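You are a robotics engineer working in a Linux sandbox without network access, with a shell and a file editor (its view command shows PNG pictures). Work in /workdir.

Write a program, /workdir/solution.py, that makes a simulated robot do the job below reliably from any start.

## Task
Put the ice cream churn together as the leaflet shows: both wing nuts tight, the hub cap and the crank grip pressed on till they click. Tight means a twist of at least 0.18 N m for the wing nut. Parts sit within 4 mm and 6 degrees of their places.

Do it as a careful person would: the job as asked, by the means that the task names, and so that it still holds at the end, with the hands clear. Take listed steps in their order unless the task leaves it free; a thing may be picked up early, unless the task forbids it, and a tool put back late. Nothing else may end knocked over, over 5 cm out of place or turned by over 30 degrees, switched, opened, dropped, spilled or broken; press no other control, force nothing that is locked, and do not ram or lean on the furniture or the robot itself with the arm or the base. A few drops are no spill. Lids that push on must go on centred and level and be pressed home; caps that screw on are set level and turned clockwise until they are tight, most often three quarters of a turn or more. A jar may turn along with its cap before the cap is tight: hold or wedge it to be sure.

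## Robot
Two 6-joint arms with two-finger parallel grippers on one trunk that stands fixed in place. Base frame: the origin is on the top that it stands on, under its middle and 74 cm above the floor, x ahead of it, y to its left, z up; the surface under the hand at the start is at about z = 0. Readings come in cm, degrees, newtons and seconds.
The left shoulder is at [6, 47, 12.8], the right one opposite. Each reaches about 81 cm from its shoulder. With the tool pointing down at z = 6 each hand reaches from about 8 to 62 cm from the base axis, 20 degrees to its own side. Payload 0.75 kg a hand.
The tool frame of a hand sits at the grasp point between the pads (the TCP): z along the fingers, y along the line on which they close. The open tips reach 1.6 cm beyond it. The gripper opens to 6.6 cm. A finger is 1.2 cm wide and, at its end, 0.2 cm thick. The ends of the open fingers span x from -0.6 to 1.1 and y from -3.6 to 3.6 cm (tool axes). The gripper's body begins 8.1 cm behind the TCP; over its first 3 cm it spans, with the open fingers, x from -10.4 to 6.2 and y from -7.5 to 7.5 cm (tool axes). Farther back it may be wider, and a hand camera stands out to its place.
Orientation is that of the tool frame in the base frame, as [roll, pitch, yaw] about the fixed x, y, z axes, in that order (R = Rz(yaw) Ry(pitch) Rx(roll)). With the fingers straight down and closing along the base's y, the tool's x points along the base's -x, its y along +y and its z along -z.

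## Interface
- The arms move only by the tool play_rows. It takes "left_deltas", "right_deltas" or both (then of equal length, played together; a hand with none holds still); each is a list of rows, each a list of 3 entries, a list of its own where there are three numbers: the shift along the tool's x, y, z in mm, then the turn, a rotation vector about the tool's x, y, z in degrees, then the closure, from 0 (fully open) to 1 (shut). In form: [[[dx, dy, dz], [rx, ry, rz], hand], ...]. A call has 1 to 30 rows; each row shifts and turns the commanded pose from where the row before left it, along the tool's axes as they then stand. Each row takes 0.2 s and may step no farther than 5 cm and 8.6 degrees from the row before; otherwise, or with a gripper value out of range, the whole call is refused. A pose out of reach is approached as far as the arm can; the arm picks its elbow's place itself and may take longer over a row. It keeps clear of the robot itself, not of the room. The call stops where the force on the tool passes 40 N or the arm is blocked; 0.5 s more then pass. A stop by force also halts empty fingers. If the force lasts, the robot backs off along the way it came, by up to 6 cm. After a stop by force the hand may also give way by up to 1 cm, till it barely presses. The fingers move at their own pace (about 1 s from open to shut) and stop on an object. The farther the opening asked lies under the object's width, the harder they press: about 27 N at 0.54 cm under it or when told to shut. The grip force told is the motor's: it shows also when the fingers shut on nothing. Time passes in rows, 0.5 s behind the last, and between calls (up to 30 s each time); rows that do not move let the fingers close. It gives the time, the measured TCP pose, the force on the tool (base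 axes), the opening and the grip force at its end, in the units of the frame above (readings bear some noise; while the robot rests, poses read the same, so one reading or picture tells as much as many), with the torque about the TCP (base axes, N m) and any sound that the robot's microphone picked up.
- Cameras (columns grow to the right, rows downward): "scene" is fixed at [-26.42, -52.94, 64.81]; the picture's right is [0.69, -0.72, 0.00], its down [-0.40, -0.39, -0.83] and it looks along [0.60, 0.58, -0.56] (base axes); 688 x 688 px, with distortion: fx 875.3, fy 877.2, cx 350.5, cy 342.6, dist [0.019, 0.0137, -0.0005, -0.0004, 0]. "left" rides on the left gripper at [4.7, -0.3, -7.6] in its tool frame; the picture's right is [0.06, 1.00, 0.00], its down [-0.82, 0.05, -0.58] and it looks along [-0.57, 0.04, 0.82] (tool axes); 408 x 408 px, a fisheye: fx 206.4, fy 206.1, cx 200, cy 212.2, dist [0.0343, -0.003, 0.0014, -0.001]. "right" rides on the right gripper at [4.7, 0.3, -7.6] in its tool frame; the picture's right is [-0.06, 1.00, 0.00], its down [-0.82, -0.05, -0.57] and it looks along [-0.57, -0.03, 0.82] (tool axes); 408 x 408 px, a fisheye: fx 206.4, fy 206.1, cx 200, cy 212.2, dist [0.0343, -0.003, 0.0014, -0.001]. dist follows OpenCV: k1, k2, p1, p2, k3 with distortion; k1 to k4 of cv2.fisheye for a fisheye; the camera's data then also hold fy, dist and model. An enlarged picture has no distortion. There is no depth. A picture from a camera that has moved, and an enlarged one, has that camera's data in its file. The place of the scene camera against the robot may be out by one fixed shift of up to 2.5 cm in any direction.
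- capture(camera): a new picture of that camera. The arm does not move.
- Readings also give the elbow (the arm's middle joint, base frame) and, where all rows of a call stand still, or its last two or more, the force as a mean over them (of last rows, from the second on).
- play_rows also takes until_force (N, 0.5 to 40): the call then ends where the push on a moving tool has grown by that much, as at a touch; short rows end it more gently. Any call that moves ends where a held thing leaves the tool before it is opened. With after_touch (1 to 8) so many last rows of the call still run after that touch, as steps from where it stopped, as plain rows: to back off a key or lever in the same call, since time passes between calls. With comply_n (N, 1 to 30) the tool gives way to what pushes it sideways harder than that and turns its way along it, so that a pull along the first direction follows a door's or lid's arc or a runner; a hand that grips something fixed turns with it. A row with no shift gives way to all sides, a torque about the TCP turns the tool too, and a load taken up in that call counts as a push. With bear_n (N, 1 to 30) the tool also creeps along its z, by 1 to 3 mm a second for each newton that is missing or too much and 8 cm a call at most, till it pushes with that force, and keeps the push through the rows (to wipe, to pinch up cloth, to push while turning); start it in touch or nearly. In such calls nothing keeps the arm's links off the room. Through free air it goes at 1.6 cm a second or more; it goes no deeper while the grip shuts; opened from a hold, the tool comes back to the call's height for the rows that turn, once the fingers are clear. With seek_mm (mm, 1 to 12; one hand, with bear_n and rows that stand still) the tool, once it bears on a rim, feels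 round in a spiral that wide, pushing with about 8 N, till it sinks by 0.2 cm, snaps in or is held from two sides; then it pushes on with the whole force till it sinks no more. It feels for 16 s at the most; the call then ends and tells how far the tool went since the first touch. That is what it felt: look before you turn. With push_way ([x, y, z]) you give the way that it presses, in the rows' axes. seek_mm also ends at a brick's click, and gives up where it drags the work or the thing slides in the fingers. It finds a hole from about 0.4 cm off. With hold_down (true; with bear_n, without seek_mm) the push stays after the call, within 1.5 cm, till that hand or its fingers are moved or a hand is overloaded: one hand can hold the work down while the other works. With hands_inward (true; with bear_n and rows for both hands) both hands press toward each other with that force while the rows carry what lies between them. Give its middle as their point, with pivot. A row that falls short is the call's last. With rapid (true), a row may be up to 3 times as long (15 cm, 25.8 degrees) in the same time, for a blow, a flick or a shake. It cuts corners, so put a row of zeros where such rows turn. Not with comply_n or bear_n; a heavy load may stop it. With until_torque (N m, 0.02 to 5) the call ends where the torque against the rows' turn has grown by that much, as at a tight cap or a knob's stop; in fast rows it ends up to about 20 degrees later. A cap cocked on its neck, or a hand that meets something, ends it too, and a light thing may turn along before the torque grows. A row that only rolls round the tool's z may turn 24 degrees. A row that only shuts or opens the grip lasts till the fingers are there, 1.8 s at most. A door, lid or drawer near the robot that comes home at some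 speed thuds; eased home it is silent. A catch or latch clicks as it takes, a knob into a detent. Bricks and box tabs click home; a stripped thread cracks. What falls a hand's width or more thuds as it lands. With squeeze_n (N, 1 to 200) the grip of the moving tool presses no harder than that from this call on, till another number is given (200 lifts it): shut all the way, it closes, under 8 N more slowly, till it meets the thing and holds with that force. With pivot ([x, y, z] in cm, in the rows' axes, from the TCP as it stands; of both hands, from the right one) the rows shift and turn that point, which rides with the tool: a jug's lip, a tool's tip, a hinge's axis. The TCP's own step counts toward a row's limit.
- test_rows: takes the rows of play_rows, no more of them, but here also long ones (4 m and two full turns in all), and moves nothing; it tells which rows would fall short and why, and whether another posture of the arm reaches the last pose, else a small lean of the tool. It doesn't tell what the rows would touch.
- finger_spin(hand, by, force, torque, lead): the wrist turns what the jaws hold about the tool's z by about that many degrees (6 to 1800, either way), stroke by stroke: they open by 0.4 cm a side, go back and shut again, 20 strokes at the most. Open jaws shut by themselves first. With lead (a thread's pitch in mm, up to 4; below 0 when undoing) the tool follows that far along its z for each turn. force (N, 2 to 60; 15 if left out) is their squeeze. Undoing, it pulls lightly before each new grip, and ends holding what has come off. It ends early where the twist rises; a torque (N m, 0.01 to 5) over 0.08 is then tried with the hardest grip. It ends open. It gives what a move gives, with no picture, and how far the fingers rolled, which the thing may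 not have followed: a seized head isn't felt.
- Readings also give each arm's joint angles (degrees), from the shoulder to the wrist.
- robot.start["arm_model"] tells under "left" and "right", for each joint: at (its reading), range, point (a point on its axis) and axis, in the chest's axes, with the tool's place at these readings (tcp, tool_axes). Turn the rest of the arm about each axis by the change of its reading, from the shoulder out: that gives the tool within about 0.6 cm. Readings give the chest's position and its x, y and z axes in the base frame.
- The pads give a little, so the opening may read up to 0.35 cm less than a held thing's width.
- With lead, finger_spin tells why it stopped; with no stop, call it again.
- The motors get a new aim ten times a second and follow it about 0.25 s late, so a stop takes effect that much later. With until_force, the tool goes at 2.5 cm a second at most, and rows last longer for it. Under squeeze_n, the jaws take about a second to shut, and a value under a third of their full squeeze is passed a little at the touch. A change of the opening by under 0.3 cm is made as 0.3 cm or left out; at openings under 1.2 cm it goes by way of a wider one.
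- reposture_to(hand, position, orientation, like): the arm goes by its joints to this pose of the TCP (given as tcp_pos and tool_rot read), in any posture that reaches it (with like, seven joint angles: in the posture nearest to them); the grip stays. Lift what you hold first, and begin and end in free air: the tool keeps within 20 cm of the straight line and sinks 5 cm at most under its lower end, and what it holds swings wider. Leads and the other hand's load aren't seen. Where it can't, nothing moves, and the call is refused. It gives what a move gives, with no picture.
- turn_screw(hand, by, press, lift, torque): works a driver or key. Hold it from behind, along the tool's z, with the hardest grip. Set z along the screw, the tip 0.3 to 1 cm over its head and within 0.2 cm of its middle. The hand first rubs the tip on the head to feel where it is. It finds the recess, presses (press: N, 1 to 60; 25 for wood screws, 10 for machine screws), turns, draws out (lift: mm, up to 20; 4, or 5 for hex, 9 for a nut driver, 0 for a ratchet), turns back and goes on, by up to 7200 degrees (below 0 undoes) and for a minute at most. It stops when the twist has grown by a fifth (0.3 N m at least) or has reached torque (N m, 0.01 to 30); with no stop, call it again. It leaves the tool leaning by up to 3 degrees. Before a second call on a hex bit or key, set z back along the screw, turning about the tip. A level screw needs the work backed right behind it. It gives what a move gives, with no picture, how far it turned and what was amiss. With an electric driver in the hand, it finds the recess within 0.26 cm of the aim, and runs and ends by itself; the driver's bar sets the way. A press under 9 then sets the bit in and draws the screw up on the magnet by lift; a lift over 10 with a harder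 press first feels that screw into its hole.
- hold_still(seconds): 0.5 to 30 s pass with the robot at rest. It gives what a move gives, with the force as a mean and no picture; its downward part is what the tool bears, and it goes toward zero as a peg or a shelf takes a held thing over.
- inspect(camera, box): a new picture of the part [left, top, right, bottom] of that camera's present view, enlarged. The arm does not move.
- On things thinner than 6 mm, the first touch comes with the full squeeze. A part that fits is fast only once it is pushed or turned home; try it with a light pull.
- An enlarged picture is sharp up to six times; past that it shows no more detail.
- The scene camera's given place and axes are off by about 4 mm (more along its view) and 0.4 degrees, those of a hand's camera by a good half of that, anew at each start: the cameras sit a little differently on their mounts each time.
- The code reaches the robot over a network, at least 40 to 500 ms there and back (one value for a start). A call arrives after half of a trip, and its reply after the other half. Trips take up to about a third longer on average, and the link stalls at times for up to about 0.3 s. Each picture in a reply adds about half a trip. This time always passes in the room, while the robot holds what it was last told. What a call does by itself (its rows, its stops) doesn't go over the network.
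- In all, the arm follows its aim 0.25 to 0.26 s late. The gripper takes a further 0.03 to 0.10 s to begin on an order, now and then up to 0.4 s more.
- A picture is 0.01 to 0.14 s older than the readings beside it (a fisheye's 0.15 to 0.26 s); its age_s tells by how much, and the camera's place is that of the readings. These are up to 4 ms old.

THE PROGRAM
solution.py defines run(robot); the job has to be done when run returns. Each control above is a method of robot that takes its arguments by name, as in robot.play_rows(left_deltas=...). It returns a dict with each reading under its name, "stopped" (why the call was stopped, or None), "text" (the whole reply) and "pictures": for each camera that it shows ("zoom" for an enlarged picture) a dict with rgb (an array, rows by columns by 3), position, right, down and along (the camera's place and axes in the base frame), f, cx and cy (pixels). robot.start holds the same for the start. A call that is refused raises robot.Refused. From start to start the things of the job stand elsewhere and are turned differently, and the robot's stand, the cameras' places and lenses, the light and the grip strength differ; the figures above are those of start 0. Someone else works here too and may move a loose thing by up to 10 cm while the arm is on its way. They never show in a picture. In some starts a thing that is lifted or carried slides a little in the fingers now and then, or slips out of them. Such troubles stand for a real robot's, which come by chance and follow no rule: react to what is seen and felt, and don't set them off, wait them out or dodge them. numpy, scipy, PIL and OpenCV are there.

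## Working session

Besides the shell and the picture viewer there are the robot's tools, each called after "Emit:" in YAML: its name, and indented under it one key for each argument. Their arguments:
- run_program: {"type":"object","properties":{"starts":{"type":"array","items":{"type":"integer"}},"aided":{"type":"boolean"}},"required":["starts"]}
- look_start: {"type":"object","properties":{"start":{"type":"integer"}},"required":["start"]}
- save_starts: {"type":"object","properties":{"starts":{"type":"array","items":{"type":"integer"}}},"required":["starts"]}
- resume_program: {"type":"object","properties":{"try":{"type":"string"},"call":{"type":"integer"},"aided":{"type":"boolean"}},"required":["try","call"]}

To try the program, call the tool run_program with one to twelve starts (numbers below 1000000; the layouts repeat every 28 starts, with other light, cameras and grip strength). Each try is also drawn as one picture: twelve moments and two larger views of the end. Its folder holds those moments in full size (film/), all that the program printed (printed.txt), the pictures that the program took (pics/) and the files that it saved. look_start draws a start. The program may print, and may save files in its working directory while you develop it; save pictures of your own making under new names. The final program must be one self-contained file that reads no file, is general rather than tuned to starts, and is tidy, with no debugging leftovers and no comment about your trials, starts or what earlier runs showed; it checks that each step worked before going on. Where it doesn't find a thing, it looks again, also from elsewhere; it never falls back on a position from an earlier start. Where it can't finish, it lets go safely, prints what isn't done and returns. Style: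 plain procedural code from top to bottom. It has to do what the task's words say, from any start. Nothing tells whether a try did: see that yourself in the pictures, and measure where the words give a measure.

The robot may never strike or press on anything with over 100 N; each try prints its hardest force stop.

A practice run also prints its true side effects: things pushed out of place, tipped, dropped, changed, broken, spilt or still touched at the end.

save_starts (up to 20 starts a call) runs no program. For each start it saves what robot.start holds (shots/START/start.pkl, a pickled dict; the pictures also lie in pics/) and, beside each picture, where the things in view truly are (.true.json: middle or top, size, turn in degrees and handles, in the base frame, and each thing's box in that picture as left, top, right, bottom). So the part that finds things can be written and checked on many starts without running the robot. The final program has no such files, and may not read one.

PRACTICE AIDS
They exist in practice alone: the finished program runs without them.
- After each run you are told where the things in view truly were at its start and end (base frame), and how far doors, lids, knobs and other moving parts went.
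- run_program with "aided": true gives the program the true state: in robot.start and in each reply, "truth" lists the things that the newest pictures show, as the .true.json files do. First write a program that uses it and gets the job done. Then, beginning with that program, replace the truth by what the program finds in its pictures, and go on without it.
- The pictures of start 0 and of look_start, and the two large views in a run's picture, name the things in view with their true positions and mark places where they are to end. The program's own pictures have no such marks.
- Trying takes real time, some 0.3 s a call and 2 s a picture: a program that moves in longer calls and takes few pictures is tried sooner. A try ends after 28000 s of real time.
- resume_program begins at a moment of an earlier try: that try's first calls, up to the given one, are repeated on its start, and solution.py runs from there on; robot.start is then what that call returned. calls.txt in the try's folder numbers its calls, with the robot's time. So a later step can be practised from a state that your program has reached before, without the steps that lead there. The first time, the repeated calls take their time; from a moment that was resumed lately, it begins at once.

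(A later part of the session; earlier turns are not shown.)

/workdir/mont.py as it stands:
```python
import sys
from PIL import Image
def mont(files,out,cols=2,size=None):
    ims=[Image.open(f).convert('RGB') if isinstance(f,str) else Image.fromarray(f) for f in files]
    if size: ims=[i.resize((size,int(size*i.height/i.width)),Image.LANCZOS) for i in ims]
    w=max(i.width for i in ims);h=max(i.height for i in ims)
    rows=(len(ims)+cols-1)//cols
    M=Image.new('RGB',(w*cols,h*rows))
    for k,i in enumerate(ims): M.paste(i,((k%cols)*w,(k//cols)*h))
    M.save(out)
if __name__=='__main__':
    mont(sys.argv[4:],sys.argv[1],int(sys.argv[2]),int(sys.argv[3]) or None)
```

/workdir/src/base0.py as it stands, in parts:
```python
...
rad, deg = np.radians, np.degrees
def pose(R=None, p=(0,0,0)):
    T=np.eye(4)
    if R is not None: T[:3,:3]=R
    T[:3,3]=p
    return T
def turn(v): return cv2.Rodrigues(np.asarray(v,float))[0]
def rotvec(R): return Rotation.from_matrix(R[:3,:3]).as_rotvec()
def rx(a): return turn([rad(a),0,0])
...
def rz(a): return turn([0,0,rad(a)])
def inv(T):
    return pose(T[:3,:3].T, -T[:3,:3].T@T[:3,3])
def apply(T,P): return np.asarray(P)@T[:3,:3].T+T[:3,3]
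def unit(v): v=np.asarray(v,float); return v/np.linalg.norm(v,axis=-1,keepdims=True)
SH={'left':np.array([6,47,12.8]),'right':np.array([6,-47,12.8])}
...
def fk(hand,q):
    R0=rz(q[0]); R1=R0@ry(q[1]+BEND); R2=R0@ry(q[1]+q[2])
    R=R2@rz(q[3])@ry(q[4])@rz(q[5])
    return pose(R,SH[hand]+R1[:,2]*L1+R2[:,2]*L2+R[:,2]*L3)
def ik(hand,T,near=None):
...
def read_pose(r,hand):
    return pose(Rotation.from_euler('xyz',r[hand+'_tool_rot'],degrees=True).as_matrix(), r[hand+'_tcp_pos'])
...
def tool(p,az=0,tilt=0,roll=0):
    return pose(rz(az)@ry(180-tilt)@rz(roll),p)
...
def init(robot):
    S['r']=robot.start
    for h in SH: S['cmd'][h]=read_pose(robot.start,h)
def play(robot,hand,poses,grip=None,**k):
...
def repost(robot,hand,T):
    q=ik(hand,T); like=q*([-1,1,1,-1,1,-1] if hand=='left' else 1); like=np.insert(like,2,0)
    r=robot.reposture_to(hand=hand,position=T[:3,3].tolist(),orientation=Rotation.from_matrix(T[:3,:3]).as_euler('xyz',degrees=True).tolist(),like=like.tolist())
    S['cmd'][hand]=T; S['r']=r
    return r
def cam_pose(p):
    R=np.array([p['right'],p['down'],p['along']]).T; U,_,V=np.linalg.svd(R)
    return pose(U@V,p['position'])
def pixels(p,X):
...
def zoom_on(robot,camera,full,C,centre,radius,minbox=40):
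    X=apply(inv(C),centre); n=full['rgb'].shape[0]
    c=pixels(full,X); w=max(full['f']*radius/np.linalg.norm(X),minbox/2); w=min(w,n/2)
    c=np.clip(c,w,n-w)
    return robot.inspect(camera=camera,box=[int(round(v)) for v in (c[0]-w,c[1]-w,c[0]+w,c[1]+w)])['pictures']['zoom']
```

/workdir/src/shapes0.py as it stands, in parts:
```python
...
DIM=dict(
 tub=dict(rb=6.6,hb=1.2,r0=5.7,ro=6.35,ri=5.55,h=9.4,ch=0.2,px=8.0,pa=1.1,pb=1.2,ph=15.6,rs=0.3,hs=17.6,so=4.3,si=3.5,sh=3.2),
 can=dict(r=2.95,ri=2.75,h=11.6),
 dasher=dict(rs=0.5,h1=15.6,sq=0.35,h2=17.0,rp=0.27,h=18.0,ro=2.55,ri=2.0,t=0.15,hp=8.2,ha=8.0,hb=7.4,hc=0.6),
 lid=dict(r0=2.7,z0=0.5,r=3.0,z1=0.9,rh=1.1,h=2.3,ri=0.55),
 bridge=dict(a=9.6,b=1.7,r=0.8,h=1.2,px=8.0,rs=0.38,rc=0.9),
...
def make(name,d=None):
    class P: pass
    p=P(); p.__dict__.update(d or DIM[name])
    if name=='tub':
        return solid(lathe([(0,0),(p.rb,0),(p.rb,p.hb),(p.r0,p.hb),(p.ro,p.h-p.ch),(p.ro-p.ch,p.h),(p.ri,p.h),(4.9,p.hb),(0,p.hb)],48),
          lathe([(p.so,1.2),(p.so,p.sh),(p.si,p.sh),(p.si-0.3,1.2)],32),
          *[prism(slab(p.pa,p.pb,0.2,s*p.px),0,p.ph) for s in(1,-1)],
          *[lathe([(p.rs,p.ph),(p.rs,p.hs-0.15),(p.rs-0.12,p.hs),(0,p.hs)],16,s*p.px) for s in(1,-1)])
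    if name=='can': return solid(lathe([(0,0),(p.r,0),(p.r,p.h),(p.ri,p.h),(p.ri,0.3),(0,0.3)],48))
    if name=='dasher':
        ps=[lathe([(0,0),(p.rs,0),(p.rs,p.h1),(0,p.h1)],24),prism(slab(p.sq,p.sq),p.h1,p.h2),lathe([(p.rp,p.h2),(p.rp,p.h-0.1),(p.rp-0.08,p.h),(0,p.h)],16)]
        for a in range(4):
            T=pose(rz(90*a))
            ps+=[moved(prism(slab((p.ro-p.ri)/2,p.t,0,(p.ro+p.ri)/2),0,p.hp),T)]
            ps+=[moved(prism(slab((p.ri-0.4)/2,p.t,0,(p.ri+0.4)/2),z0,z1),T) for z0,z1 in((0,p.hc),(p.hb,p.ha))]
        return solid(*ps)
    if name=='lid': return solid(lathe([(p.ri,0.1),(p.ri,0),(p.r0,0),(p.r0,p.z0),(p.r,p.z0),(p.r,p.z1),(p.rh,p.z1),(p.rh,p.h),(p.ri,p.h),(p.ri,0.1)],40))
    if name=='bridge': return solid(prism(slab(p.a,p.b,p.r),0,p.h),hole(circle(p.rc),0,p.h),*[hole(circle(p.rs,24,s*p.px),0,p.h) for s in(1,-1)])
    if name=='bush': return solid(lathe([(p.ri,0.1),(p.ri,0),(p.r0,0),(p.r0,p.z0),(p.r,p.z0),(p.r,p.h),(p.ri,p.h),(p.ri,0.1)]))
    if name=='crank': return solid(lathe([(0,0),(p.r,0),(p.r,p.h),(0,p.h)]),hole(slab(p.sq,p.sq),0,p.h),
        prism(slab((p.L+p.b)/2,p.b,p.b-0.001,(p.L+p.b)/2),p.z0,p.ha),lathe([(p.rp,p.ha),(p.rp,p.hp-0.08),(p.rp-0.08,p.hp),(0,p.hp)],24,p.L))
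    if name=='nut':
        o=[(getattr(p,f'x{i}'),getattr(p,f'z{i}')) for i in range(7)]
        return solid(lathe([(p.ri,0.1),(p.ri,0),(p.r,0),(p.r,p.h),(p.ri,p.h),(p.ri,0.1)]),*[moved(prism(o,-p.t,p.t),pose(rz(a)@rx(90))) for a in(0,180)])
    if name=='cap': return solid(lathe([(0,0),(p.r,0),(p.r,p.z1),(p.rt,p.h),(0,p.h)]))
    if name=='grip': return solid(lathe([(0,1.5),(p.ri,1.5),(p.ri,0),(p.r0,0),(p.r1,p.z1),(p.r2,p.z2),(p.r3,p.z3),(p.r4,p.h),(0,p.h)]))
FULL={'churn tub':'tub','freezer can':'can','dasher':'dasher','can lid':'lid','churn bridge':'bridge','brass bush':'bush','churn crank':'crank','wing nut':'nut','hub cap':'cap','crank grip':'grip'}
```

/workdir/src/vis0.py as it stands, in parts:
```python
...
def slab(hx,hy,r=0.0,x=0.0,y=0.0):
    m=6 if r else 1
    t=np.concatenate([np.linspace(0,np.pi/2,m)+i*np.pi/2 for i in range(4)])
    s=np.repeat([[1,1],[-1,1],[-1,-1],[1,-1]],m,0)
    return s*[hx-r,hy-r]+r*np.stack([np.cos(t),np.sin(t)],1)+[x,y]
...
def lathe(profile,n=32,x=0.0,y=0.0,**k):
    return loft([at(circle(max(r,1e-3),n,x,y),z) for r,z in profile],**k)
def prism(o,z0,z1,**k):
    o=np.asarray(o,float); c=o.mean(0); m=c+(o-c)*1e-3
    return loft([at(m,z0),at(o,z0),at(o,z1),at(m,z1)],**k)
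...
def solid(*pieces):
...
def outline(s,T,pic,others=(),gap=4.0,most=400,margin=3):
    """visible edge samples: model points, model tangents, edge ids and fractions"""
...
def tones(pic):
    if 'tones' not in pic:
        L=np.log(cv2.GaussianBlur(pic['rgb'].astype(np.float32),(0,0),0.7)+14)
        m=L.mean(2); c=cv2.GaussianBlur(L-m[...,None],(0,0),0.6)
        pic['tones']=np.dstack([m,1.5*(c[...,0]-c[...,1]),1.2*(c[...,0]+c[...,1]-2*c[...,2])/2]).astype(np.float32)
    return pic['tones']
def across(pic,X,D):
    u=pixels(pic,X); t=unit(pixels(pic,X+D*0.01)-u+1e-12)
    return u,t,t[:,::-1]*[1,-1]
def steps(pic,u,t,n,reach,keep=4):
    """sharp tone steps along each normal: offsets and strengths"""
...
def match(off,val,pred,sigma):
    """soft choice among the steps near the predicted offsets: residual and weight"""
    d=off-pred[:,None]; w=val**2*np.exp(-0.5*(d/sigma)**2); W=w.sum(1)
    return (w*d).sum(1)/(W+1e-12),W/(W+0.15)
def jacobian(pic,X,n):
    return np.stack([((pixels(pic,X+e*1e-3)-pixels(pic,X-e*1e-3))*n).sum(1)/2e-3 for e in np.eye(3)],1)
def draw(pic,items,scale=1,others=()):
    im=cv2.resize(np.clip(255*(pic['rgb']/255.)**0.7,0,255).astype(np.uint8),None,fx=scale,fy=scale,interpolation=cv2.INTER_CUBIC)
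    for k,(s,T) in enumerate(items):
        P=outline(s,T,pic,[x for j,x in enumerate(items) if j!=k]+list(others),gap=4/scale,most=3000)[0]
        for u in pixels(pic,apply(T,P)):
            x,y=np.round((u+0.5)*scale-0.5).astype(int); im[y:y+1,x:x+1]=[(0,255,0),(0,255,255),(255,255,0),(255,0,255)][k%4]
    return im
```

```bash
cd /workdir; cat >> src/vis0.py <<'EOF'
def skew(v): return np.array([[0,-v[2],v[1]],[v[2],0,-v[0]],[-v[1],v[0],0]])
def twist(x):
    a=np.linalg.norm(x[3:])+1e-9; K=skew(x[3:])
    return pose(turn(x[3:]),(np.eye(3)+(1-np.cos(a))/a**2*K+(a-np.sin(a))/a**3*K@K)@x[:3])
def spread(T,shift,angle):
    R=T[:3,:3]; A=np.block([[R,skew(T[:3,3])@R],[np.zeros((3,3)),R]])
    return A*np.r_[np.broadcast_to(shift,3),rad(np.broadcast_to(angle,3))]
def ridges(pic,shrink):
    if ('ridges',shrink) not in pic:
        t=tones(pic)
        if shrink>1: t=cv2.resize(t,None,fx=1/shrink,fy=1/shrink,interpolation=cv2.INTER_AREA)
        gx,gy=cv2.Sobel(t,-1,1,0,scale=0.25),cv2.Sobel(t,-1,0,1,scale=0.25)
        a,b,c=(gx*gx).sum(2),(gy*gy).sum(2),(gx*gy).sum(2)
        m=np.sqrt(a+b); m=np.maximum(m-np.minimum(cv2.blur(m,(9,9)),0.05)-0.008,0); m=m/(m+0.04)
        th=np.arctan2(2*c,a-b); box=np.ones((3,3),np.uint8)
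        pic['ridges',shrink]=np.stack([cv2.GaussianBlur(cv2.dilate(m*np.maximum(np.cos(th-k*np.pi/6),0)**3,box),(0,0),0.8) for k in range(12)])
    return pic['ridges',shrink]
def slide(pic,X,D,reach,shrink):
    M=ridges(pic,shrink); r=int(np.ceil(reach/shrink)); key=('padded',shrink)
    if pic.get(key,(0,))[0]<r: pic[key]=r,np.pad(M,((0,0),(r,r),(r,r)),constant_values=0.15)
    pad,M=pic[key]
    u,t,n=across(pic,X,D); k=np.round(np.arctan2(n[:,1],n[:,0])*12/np.pi).astype(int)%12
    u=np.clip(np.round((u+0.5)/shrink-0.5).astype(int),0,M.shape[1]-2*pad-1)+pad-r
    S=np.zeros((2*r+1,2*r+1),np.float32)
    for (x,y),j in zip(u,k): S+=M[j,y:y+2*r+1,x:x+2*r+1]
    return S/max(len(u),1)
def fit(sights,x=None,sigmas=(5,3,2,1.4,1,0.8),most=250,noise=2.0):
    """sights: dicts with pic, shape, T (in the camera's frame), B (6 x m spread), others"""
    m=sights[0]['B'].shape[1]; x=np.zeros(m) if x is None else x.copy()
    for rnd,sigma in enumerate(sigmas):
        if rnd%2==0 or rnd==len(sigmas)-1:
            data=[]
            for s in sights:
                E=twist(s['B']@x); T=E@s['T']
                P,D,e,fr=outline(s['shape'],T,s['pic'],[(a,E@b) for a,b in s.get('along',())]+list(s.get('others',())),most=most)
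                if len(P)<3: data.append(None); s.update(score=0,seen=0); continue
                u,t,n=across(s['pic'],apply(T,P),D@T[:3,:3].T)
                data.append((P,u,n,*steps(s['pic'],u,t,n,int(2.5*sigma)+1))); s['ef']=e,fr
        for it in range(3):
            H=np.eye(m); g=-x
            for s,d in zip(sights,data):
                if d is None: continue
                P,u,n,off,val=d; X=apply(twist(s['B']@x)@s['T'],P)
                r,w=match(off,val,((pixels(s['pic'],X)-u)*n).sum(1),sigma)
                a=jacobian(s['pic'],X,n); J=np.hstack([a,np.cross(X,a)])@s['B']
                k=w/(noise**2+sigma**2); H=H+J.T@(J*k[:,None]); g=g+J.T@(k*r)
                s.update(score=w.mean(),seen=len(w),last=(X,a,r,w))
            x=x+np.linalg.solve(H,g)
    for s in sights: s['found']=twist(s['B']@x)@s['T']
    return x,np.linalg.inv(H)
def shifted(pic,T,centre,d):
    X=apply(T,centre); J=np.array([jacobian(pic,X[None],n[None])[0] for n in np.eye(2)])
    return pose(None,np.linalg.solve(np.vstack([J,unit(X)]),[d[0],d[1],0]))@T
EOF
cat > dims.py <<'EOF'
import sys,glob; sys.path.insert(0,'/workdir/src')
from shapes0 import *
import mont, json, os
np.set_printoptions(precision=2,suppress=True,linewidth=200)
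if os.path.exists('dims.json'):
    for k,v in json.load(open('dims.json')).items(): DIM[k].update({a:b for a,b in v.items() if a in DIM[k]})
def truth_pose(t):
    n=FULL[t['name']]; c={'crank':[2.35,0,1.4],'nut':[0,0,1.0],'grip':[0,0,2.05]}.get(n,[0,0,t['size'][2]/2])
    Rs=[rz(t['yaw'])] if t['tilt']<20 else [rz(t['yaw']+a)@rx(t['tilt']) for a in (0,90,180,270)]
    if n=='crank': Rs.append(rz(t['yaw']+180))
    return [pose(R,np.array(t['centre'])-R@c) for R in Rs],np.array(c)
def load(name):
    out=[]
    for f in sorted(glob.glob('runs/009*/data.pkl')+glob.glob('runs/010*/data.pkl')+glob.glob('runs/*/more.pkl')):
        for e in pickle.load(open(f,'rb')):
            if e[0]!='full' and FULL[e[0]]==name: out.append(e)
    return out
def locate(name,e):
    s=make(name); pic=dict(e[2]); C=cam_pose(pic); Ts,c=truth_pose(e[1]); best=[]
    if name=='tub' and e[3]!='scene': pic=dict(e[4])
    hand=e[3]!='scene'
    for T0 in Ts:
      for yaw in ((-5,0,5) if hand else (0,)):
       for sc in ((-1.5,-.75,0,.75,1.5) if hand else (0,)):
        T=inv(C)@T0@pose(None,c)@pose(T0[:3,:3].T@rz(yaw)@T0[:3,:3])@pose(None,-c); T=pose(None,unit(apply(T,c))*sc)@T
        P,D=outline(s,T,pic,most=150)[:2]
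        R=int(pic['f']*(0.13 if hand and not(name=='crank') else 0.5 if hand else 0.025))
        sh=3 if hand and name not in('tub','dasher') else 2
        R=min(R,250)
        S=slide(pic,apply(T,P),D@T[:3,:3].T,R,sh); k=np.unravel_index(S.argmax(),S.shape)
        best.append((S.max(),shifted(pic,T,c,(np.array(k[::-1])-S.shape[0]//2)*sh),T0))
    _,T,T0=max(best,key=lambda b:b[0])
    F=T@pose(T0[:3,:3].T,c)
    B=spread(F,0.7,3) if hand else np.hstack([spread(pose(None,F[:3,3]),[0.5,0.5,0.0],0),spread(F,0,[0.2,0.2,1.5] if e[1]['tilt']<20 else 3)])
    if not hand:
        B=np.hstack([B,np.r_[unit(F[:3,3])*0.1,0,0,0][:,None]])
    sg=dict(pic=pic,shape=s,T=T,B=B); sg['x']=fit([sg],sigmas=(8,6,5,3,2,1.4,1))[0]; sg['T0']=T0; sg['hand']=hand; sg['C']=C; sg['c']=c
    return sg
def crop(sg,size=380):
    pic=sg['pic']; u=pixels(pic,apply(sg['found'],sg['shape']['V'])); c=(u.min(0)+u.max(0))/2; w=(u.max(0)-u.min(0)).max()/2*1.1
    k=size/(2*w); M=np.array([[k,0,size/2-k*c[0]],[0,k,size/2-k*c[1]]])
    p=dict(pic,rgb=cv2.warpAffine(pic['rgb'],M,(size,size),flags=cv2.INTER_CUBIC),f=pic['f']*k,fy=pic.get('fy',pic['f'])*k,cx=pic['cx']*k+M[0,2],cy=pic['cy']*k+M[1,2])
    return draw(p,[(sg['shape'],sg['found'])])
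def tune(name,sgs,fixed=(),rounds=8,prior=0.1):
    keys=[k for k in DIM[name] if k not in fixed]; d0=dict(DIM[name])
    for rnd in range(rounds):
        s=make(name); dV=np.stack([(make(name,{**DIM[name],k:DIM[name][k]+1e-3})['V']-s['V'])/1e-3 for k in keys],-1)
        H=np.eye(len(keys))/prior**2; g=np.array([d0[k]-DIM[name][k] for k in keys])/prior**2
        for sg in sgs:
            sg['shape']=s; sig=[6,5,4,3,2,1.5,1.2,1][min(rnd,7)]
            sg['x']=fit([sg],sg['x'],sigmas=(sig,),most=600)[0]
            X,a,r,w=sg['last']; e,fr=sg['ef']; E=s['edges'][e]
            dP=dV[E[:,0]]*(1-fr)[:,None,None]+dV[E[:,1]]*fr[:,None,None]
            Jd=np.einsum('nc,ncm->nm',a@sg['found'][:3,:3],dP); Jx=np.hstack([a,np.cross(X,a)])@sg['B']; k=w/(1+sig**2)
            A=np.linalg.inv(np.eye(Jx.shape[1])+Jx.T@(Jx*k[:,None])); Bm=Jd.T@(Jx*k[:,None])
            H+=Jd.T@(Jd*k[:,None])-Bm@A@Bm.T; g+=Jd.T@(k*r)-Bm@A@(Jx.T@(k*r)-sg['x'])
        for k,v in zip(keys,np.linalg.solve(H,g)*1.3): DIM[name][k]+=float(v)
    sd=np.sqrt(np.diag(np.linalg.inv(H)))
    print(name,' '.join(f'{k}={DIM[name][k]:.3f}'+('?' if e>0.02 else '') for k,e in zip(keys,sd)))
    print('  scores',np.array([sg['score'] for sg in sgs]))
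if __name__=='__main__':
    for name in sys.argv[2:]:
        sgs=[locate(name,e) for e in load(name)]
        if sys.argv[1]!='0':
            tune(name,[sg for sg in sgs if sg['score']>0.15],rounds=12)
            D=json.load(open('dims.json')) if os.path.exists('dims.json') else {}; D[name]=DIM[name]; json.dump(D,open('dims.json','w'))
        else: print(name,np.array([sg['score'] for sg in sgs]))
        if name in('can','lid','bush','cap'): print('  shift',[ (apply(sg['C']@sg['found'],sg['c'])-apply(sg['T0'],sg['c'])).round(1).tolist() for sg in sgs if not sg['hand']])
        pickle.dump([crop(sg,520 if name in('tub','dasher') else 300) for sg in sgs],open(f'pics/{name}.pkl','wb'))
EOF
time python3 dims.py 1 tub can dasher lid bridge bush crank nut cap grip; python3 -c "
import pickle,mont
L=lambda n:pickle.load(open(f'pics/{n}.pkl','rb'))
t=L('tub');d=L('dasher')
mont.mont([t[0],t[1],t[4],t[6],d[4],d[5]],'pics/a.png',3)"
```

```text
tub rb=6.555 hb=0.930 r0=5.442 ro=6.395 ri=5.521 h=9.552 ch=0.019 px=8.187 pa=0.864 pb=1.036 ph=15.256 rs=0.300 hs=17.422? so=4.313 si=3.515 sh=3.036
  scores [0.76 0.79 0.76 0.5  0.75 0.77 0.75 0.76]
can r=2.940 ri=2.711 h=11.461
  scores [0.71 0.73 0.58 0.71 0.73 0.71 0.78]
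  shift [[1.4, -0.3, 0.4], [1.1, -0.4, -0.0], [0.6, 1.0, 1.0], [-1.3, -1.4, -0.4], [0.8, -0.5, -0.2]]
dasher rs=0.494 h1=15.876? sq=0.271 h2=17.130? rp=0.294 h=18.243? ro=2.542 ri=1.822 t=0.194 hp=8.314 ha=8.098 hb=7.345 hc=0.017
  scores [0.61 0.66 0.68 0.69 0.47 0.65 0.65 0.6  0.69 0.58 0.62 0.56]
lid r0=2.483 z0=0.634 r=2.992 z1=0.940 rh=1.194 h=2.215 ri=0.542
  scores [0.76 0.73 0.72 0.72 0.58 0.7  0.74 0.73]
  shift [[1.3, -0.3, 0.6], [1.1, -0.7, -0.1], [0.5, 1.1, 0.9], [0.5, 1.5, -0.6], [0.7, -0.8, -0.1]]
bridge a=9.559 b=1.678 r=0.810 h=1.073 px=8.175 rs=0.364 rc=0.992
  scores [0.85 0.82 0.66 0.74 0.84 0.67 0.83 0.84]
bush r0=0.904 z0=1.013 r=1.340 h=2.007 ri=0.605
  scores [0.72 0.77 0.78 0.76 0.72 0.73 0.76 0.72]
  shift [[1.4, -0.3, 0.2], [0.7, -0.5, 0.3], [0.2, 1.3, 0.9], [0.4, 1.5, -0.4], [0.8, -0.7, -0.2]]
crank r=1.184 h=1.340 sq=0.375 b=0.719 ha=0.720 L=4.998 rp=0.396 hp=2.769 z0=0.024
  scores [0.72 0.75 0.77 0.54 0.73 0.74 0.73 0.74]
nut r=0.777 h=1.003 ri=0.408 t=0.187 x0=0.744? z0=0.168? x1=1.190 z1=0.323 x2=1.777 z2=1.103 x3=1.765 z3=1.678 x4=1.487 z4=1.915 x5=1.116 z5=1.776 x6=0.678? z6=0.984?
  scores [0.73 0.77 0.72 0.75 0.69 0.71 0.72 0.67 0.76 0.73 0.72 0.73 0.29 0.78 0.76 0.76]
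cap r=0.940 z1=1.384 rt=0.596 h=1.687
  scores [0.79 0.71 0.72 0.72 0.78 0.77 0.78 0.76]
  shift [[1.5, -0.4, 0.2], [0.6, -0.5, 0.3], [0.3, 1.2, 0.8], [0.8, 1.3, -0.9], [0.8, -0.8, -0.2]]
grip r0=1.042 r1=1.055 z1=2.118? r2=1.293 z2=2.990 r3=1.192 z3=3.698 r4=0.691 h=4.093 ri=0.554?
  scores [0.72 0.62 0.55 0.6  0.66 0.69 0.74 0.75]
real	0m13.644s
user	0m13.386s
sys	0m0.625s
```

View /workdir/pics/a.png

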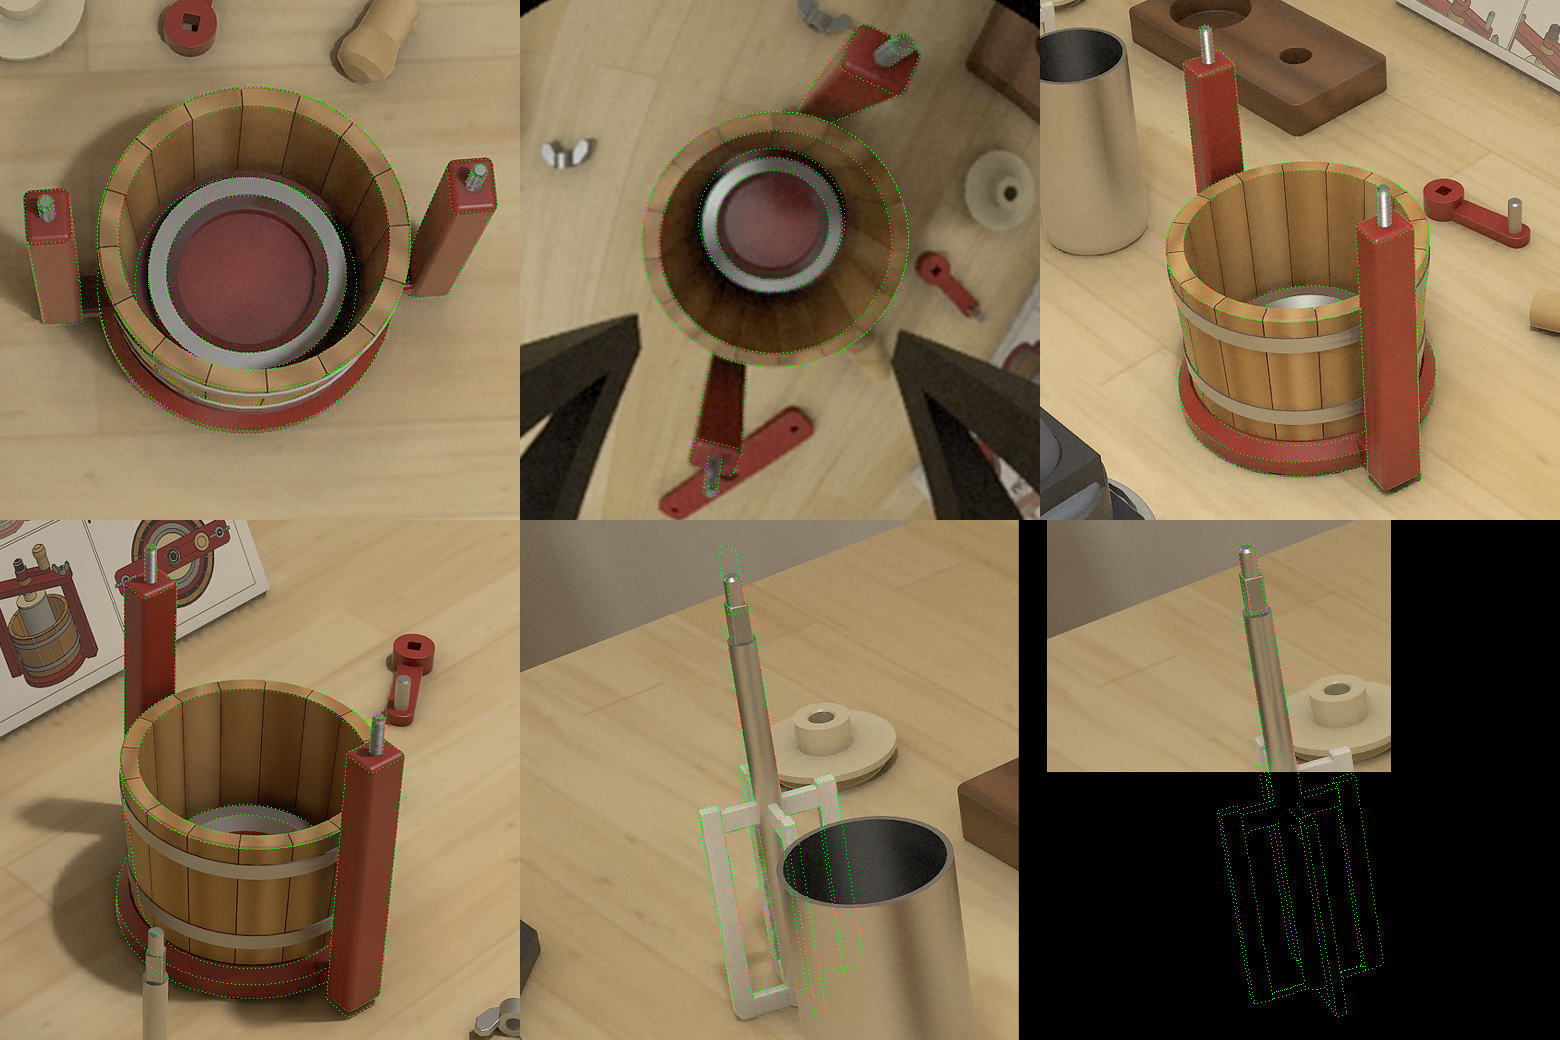

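```bash
cd /workdir; python3 -c "
from dims import *
E=load('dasher'); T=load('tub')
ims=[]
def cr(e,P,w,size=390):
    pic=e[2]; c=pixels(pic,apply(inv(cam_pose(pic)),P)); k=size/(2*w); M=np.array([[k,0,size/2-k*c[0]],[0,k,size/2-k*c[1]]])
    return np.clip(255*(cv2.warpAffine(pic['rgb'],M,(size,size),flags=cv2.INTER_CUBIC)/255.)**0.7,0,255).astype(np.uint8)
sh={4:[1.4,-.3,.4],6:[1,-.5,.1],8:[.5,1.1,.9],10:[.8,-.6,-.2]}
for i in (4,6,8,10): ims.append(cr(E[i+1],np.array(E[i][1]['centre'])+sh[i]+[0,0,7.3],130))
for i in (6,8,10): ims.append(cr(E[i],np.array(E[i][1]['centre'])+sh[i]+[0,0,-5],200))
t=T[4][1]; ims.append(cr(T[4],np.array(t['centre'])+sh[4]+rz(t['yaw'])@[8.2,0,7.2],70))
for n,w in (('lid',220),('crank',220),('bush',110),('nut',130)):
    e=[x for x in load(n) if x[3]=='scene'][-2 if n!='nut' else 2]; ims.append(cr(e,np.array(e[1]['centre'])+(sh[8] if n!='nut' else sh[4]),w))
mont.mont(ims,'pics/a.png',4)
"
```

```text
(no output)
```

View /workdir/pics/a.png

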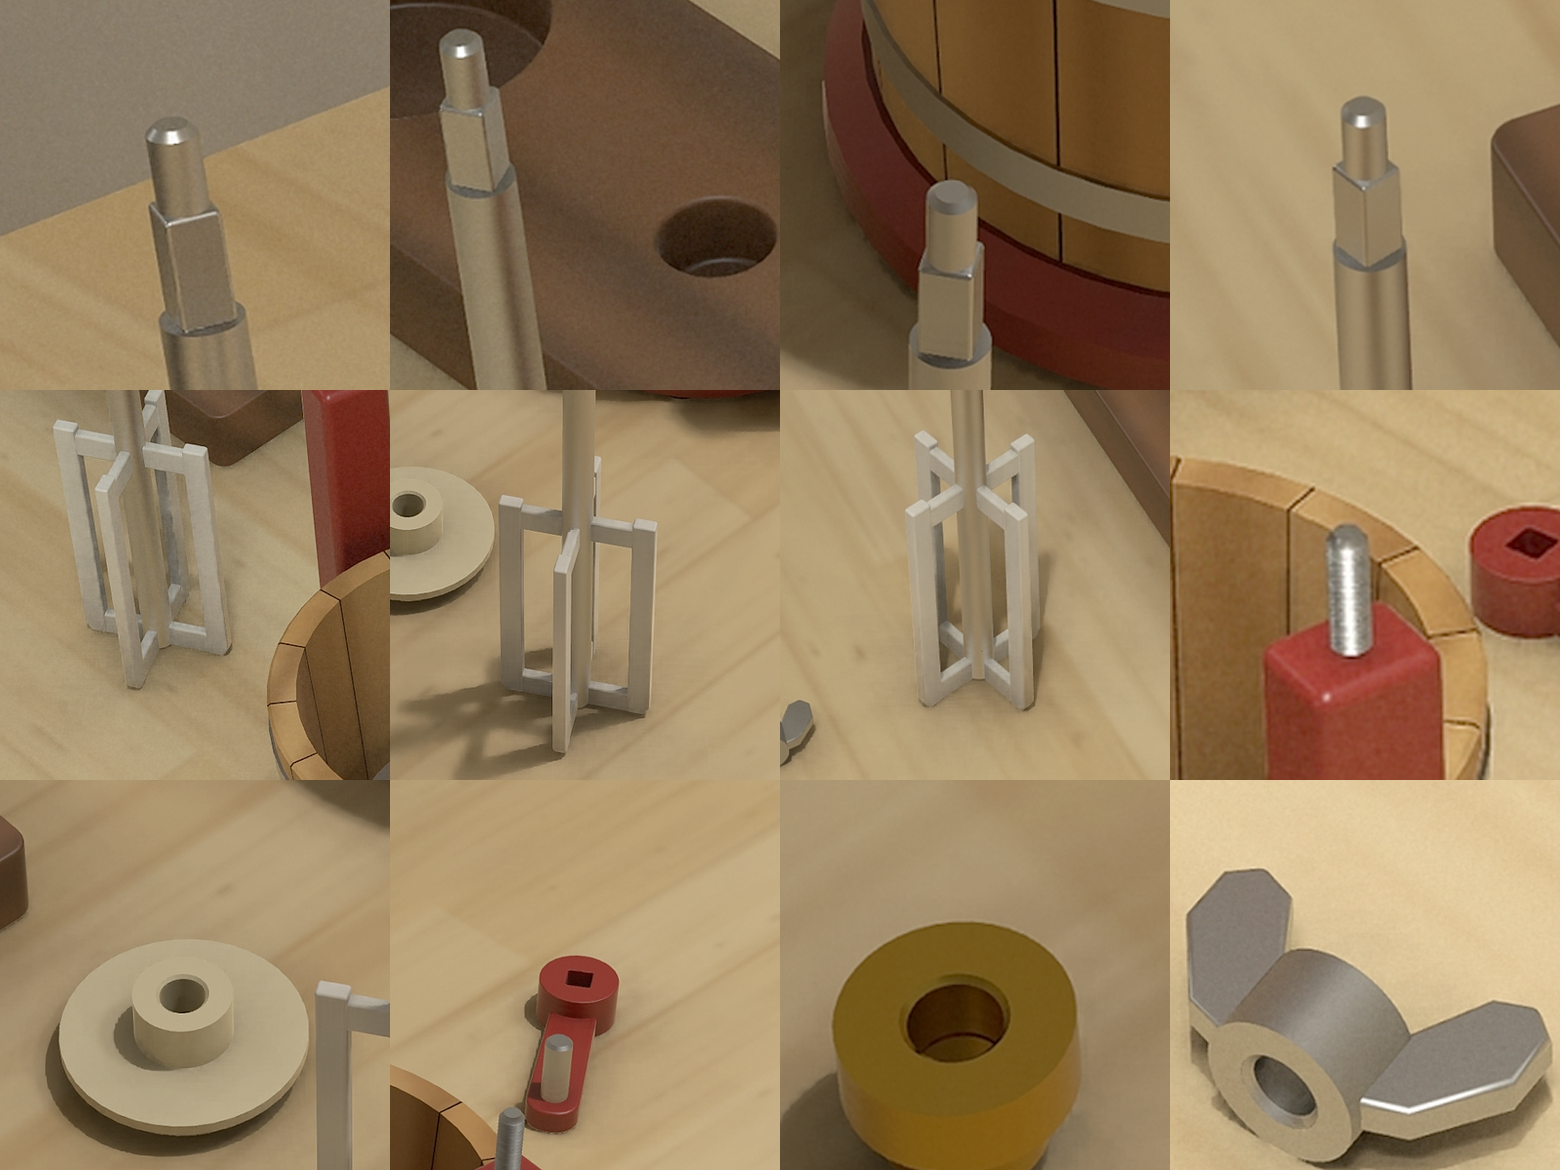

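```bash
cd /workdir; python3 - <<'EOF'
import re,json
s=open('src/shapes0.py').read()
s=s.replace("tub=dict(rb=6.6,hb=1.2,","tub=dict(zb=0.2,cb=0.25,k0=2.7,k1=3.5,k2=7.5,k3=8.3,kt=0.07,s2=3.05,z2=1.9,pc=0.1,pz=0.0,rf=4.7,rb=6.6,hb=1.2,")
a=s.index("    if name=='tub':"); b=s.index("    if name=='can'")
s=s[:a]+'''    if name=='tub':
        w=lambda z:p.r0+(p.ro-p.r0)*(z-p.hb)/(p.h-p.hb)
        hoop=lambda a,b:[(w(a),a),(w(a)+p.kt,a),(w(b)+p.kt,b),(w(b),b)]
        return solid(lathe([(0,p.zb),(p.rb,p.zb),(p.rb,p.hb),(p.r0,p.hb),*hoop(p.k0,p.k1),*hoop(p.k2,p.k3),(p.ro,p.h),(p.ri,p.h),(p.rf,p.hb),(0,p.hb)],48),
          lathe([(p.so,1.2),(p.so,p.sh),(p.si,p.sh),(p.s2,p.z2),(p.s2,1.2)],32),
          *[prism(slab(p.pa,p.pb,0.2,s*p.px),p.pz,p.ph) for s in(1,-1)],
          *[lathe([(p.rs,p.ph),(p.rs,p.hs-0.15),(p.rs-0.12,p.hs),(0,p.hs)],16,s*p.px) for s in(1,-1)])
'''+s[b:]
s=s.replace("hb=7.4,hc=0.6","hb=7.4,hc=0.8,hd=0.15").replace("((0,p.hc),(p.hb,p.ha))","((p.hd,p.hc),(p.hb,p.ha))")
open('src/shapes0.py','w').write(s)
D=json.load(open('dims.json'))
D['dasher'].update(h1=15.4,sq=0.35,h2=17.0,h=18.0,hc=0.8,hd=0.15,hp=8.3,ha=8.1,hb=7.4,ri=1.85)
D['tub'].update(hb=1.1,h=9.6,ph=15.4,hs=17.6)
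json.dump(D,open('dims.json','w'))
EOF
cat > dims2.py <<'EOF'
from dims import *
files=sorted(glob.glob('runs/009*/data.pkl')+glob.glob('runs/010*/data.pkl'))
ALL={n:[] for n in DIM}
groups=[]
for f in files:
    G=[]
    for e in pickle.load(open(f,'rb')):
        if e[0]=='full': continue
        n=FULL[e[0]]; sg=locate(n,e); sg['name']=n; sg['e']=e
        if sg['hand']: ALL[n].append(sg)
        else: G.append(sg)
    groups.append(G)
for rep in range(3):
  S2={n:[] for n in DIM}
  for G in groups:
    C=G[0]['C']
    sh=np.median([apply(g['C']@g['found'],g['c'])-apply(g['T0'],g['c']) for g in G],0) if rep==0 else 0
    if rep==0:
        from scipy.optimize import least_squares
        W=np.array([apply(g['T0'],g['c']) for g in G]); X=np.array([apply(g['found'],g['c']) for g in G])
        res=lambda x:np.r_[((unit(apply(twist(x)@inv(C),W))-unit(X))*100/0.1).ravel(),x[:3]/2,x[3:]/0.01]
        x=least_squares(res,np.zeros(6),loss='cauchy').x; G[0]['C2']=inv(twist(x)@inv(C))
    C2=G[0]['C2']; m=6+6*len(G)
    for i,g in enumerate(G):
        g['shape']=make(g['name']); g['T']=inv(C2)@g['T0']; B=np.zeros((6,m)); B[:,:6]=spread(np.eye(4),0.5,0.3)
        g['own']=B[:,6+6*i:12+6*i]=spread(inv(C2)@pose(None,apply(g['T0'],g['c'])),[.035,.035,.005 if g['e'][1]['tilt']<20 else 0.05] if g['name'] not in('crank','grip','nut') else [.1,.1,.03],[0,0,0.4] if g['e'][1]['tilt']<20 else 3); g['B']=B
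    x,_=fit(G,sigmas=(8,6,4,3,2,1.4,1))
    G[0]['C2']=C2=inv(twist(G[0]['B'][:,:6]@x[:6])@inv(C2))
    if rep==2: print('cam',C2[:3,3]-C[:3,3],deg(rotvec(C2@inv(C))))
    for i,g in enumerate(G):
        S2[g['name']].append(dict(g,T=inv(C2)@g['T0'],B=np.hstack([g['own'],spread(inv(C2)@g['T0'],0.01,0)[:,:3]]),x=np.r_[x[6+6*i:12+6*i],0,0,0]))
  for n in DIM:
    sgs=[g for g in S2[n]+ALL[n] if g['score']>0.45]
    if rep<2: sys.stdout=open('/dev/null','w')
    tune(n,sgs,rounds=11,fixed=('ch','cb','pc'))
    sys.stdout=sys.__stdout__
    pickle.dump([crop(sg,520 if n in('tub','dasher') else 260) for sg in sgs],open(f'pics/{n}.pkl','wb'))
json.dump(DIM,open('dims.json','w'))
EOF
time python3 dims2.py; python3 -c "
import pickle,mont
L=lambda n:pickle.load(open(f'pics/{n}.pkl','rb'))
t=L('tub');d=L('dasher')
mont.mont([t[0],t[1],d[3]],'pics/a.png',3)
mont.mont([L(n)[i] for n in ('lid','bush','crank','nut','grip','cap') for i in (1,-2)],'pics/b.png',6)
mont.mont(['pics/a.png','pics/b.png'],'pics/a.png',1)"
```

```text
cam [-1.29  0.62 -0.5 ] [-0.13  0.06 -0.16]
cam [-1.18 -0.23 -0.03] [ 0.24 -0.03  0.14]
cam [ 0.02 -1.26  0.21] [-0.32  0.36  0.2 ]
cam [-0.74 -0.98  0.4 ] [-0.16 -0.19 -0.2 ]
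cam [-0.77  0.98  0.24] [-0.14  0.02 -0.03]
tub zb=0.121? k0=2.758? k1=3.786 k2=7.593? k3=8.598 kt=0.022 s2=3.446? z2=1.907? pz=0.536? rf=4.297? rb=6.568 hb=1.010? r0=5.748 ro=6.394 ri=5.526 h=9.673 px=8.200 pa=0.866 pb=1.037 ph=15.370 rs=0.302 hs=17.538? so=4.324 si=3.512 sh=3.140?
  scores [0.8  0.78 0.77 0.77 0.75 0.8  0.77 0.69]
can r=2.942 ri=2.710 h=11.521
  scores [0.71 0.74 0.72 0.78 0.73 0.76 0.71]
dasher rs=0.497 h1=15.434 sq=0.327 h2=16.824 rp=0.301 h=17.918 ro=2.533 ri=1.819 t=0.202 hp=9.072 ha=8.114 hb=8.126? hc=0.760 hd=0.014
  scores [0.65 0.48 0.72 0.65 0.62 0.69 0.6  0.62 0.56 0.7  0.69 0.71]
lid r0=2.515 z0=0.605 r=2.998 z1=0.913 rh=1.197 h=2.192 ri=0.542
  scores [0.77 0.58 0.72 0.74 0.73 0.73 0.72 0.72]
bridge a=9.585 b=1.683 r=0.815 h=1.075 px=8.198 rs=0.364 rc=0.995
  scores [0.85 0.84 0.67 0.83 0.84 0.82 0.66 0.74]
bush r0=0.912 z0=1.002 r=1.342 h=2.009 ri=0.606
  scores [0.73 0.74 0.73 0.77 0.72 0.76 0.78 0.76]
crank r=1.187 h=1.347 sq=0.376 b=0.722 ha=0.697 L=5.009 rp=0.397 hp=2.733 z0=0.014
  scores [0.72 0.71 0.74 0.72 0.73 0.76 0.77 0.53]
nut r=0.779 h=1.007 ri=0.409 t=0.188 x0=0.740? z0=0.169? x1=1.189 z1=0.321 x2=1.780 z2=1.106 x3=1.770 z3=1.692 x4=1.492 z4=1.926 x5=1.117 z5=1.782 x6=0.677? z6=0.984?
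  scores [0.71 0.78 0.75 0.73 0.72 0.74 0.79 0.76 0.77 0.73 0.76 0.69 0.71 0.72 0.67]
cap r=0.942 z1=1.388 rt=0.597 h=1.694
  scores [0.8  0.79 0.78 0.79 0.77 0.71 0.72 0.72]
grip r0=1.045 r1=1.057 z1=2.119? r2=1.297 z2=2.994 r3=1.198 z3=3.703 r4=0.699 h=4.103 ri=0.712?
  scores [0.72 0.67 0.7  0.74 0.75 0.62 0.55 0.59]
real	0m29.381s
user	0m32.210s
sys	0m1.728s
```

View /workdir/pics/a.png

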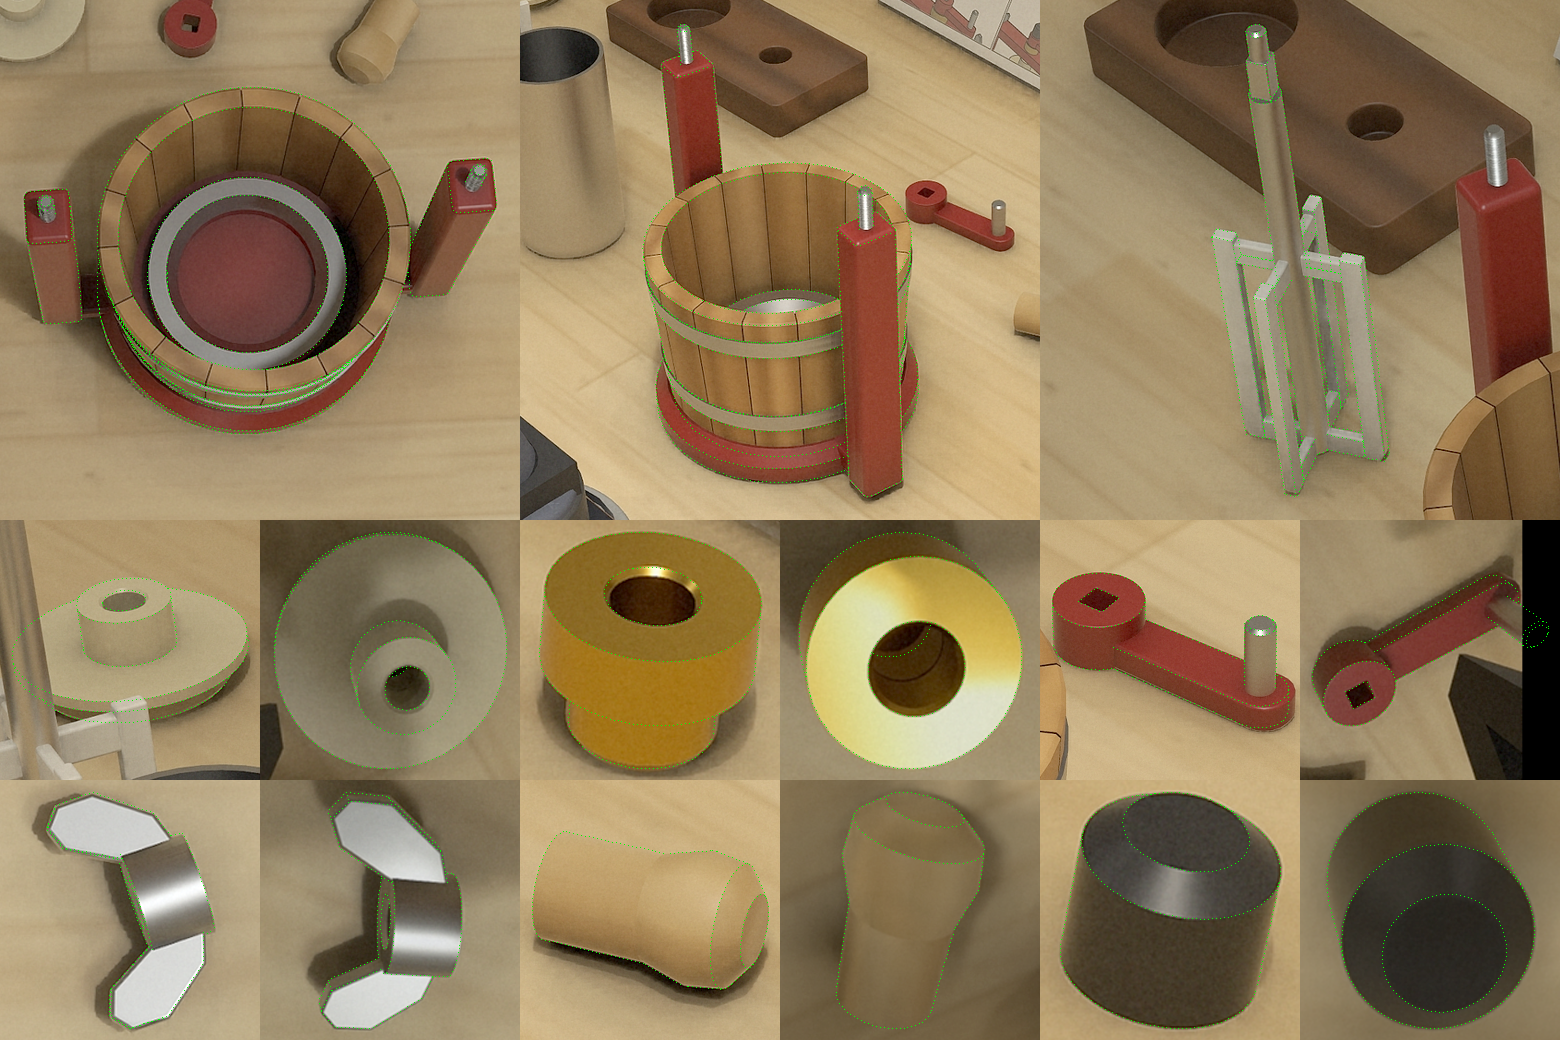

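```bash
cd /workdir; cat > solution.py <<'EOF'
import sys; sys.path.insert(0,'/workdir/src')
from base0 import *
def run(robot):
    sys.stdout=open('log.txt','w',buffering=1)
    init(robot)
    out=[]; rng=np.random.default_rng(1)
    park={'right':tool([10,-80,25],-83),'left':tool([10,80,25],83)}
    for h in park: repost(robot,h,park[h])
    r=robot.capture(camera='scene'); truth=r['truth']; full=r['pictures']['scene']; C=cam_pose(full)
    tub=np.array([t for t in truth if t['name']=='churn tub'][0]['centre'])
    strip=lambda r:{k:v for k,v in r.items() if k not in('pictures',)}
    side=deg(np.arctan2(C[1,2],C[0,2]))
    for h in ('left','right'):
        if h=='left':
          for yaw,g in ((side-90,0),(side,0),(side,1)):
            S['grip'][h]=g
            T=tool([22,22,27],yaw); repost(robot,h,T); r=play(robot,h,[T]*6)
            f=robot.capture(camera=h)['pictures'][h]
            out.append(('grip',h,strip(r),f,zoom_on(robot,'scene',full,C,[22,22,36],16)))
          S['grip'][h]=0; play(robot,h,[T]*6)
        n=0
        while n<26:
            p=tub+np.r_[rng.uniform(-14,10),rng.uniform(-6,22)*(1 if h=='left' else -1),0]; p[2]=rng.uniform(22.5,27)
            if p[0]<14: continue
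            az=deg(np.arctan2(*(p-SH[h])[[1,0]]))
            T=tool(p,az+rng.uniform(-50,50),rng.uniform(-15,35),rng.uniform(-100,100))
            q=ik(h,T)
            if q is None or q[4]>122 or q[2]<15 or q[1]>65 or abs(q[5])>170: continue
            Cc=T@inv(read_pose(robot.start,h))@cam_pose(robot.start['pictures'][h])
            u=pixels(robot.start['pictures'][h],apply(inv(Cc),tub))
            if not(110<u[0]<290 and 60<u[1]<230): continue
            try: repost(robot,h,T)
            except robot.Refused as e: print(e); continue
            n+=1
            for k in range(3 if n%5==0 else 1):
                if k: 
                    d=np.array([2,0,0,3,3,3.])*(-1)**k
                    play(robot,h,[fk(h,q+d)]*3+[fk(h,q+d/2),T])
                r=robot.hold_still(seconds=0.5)
                f=robot.capture(camera=h)
                out.append(('cal',h,strip(r),f['pictures'][h],k,f['truth']))
        repost(robot,h,park[h])
    pickle.dump((truth,out),open('cal.pkl','wb'))
EOF
```

```text
(no output)
```

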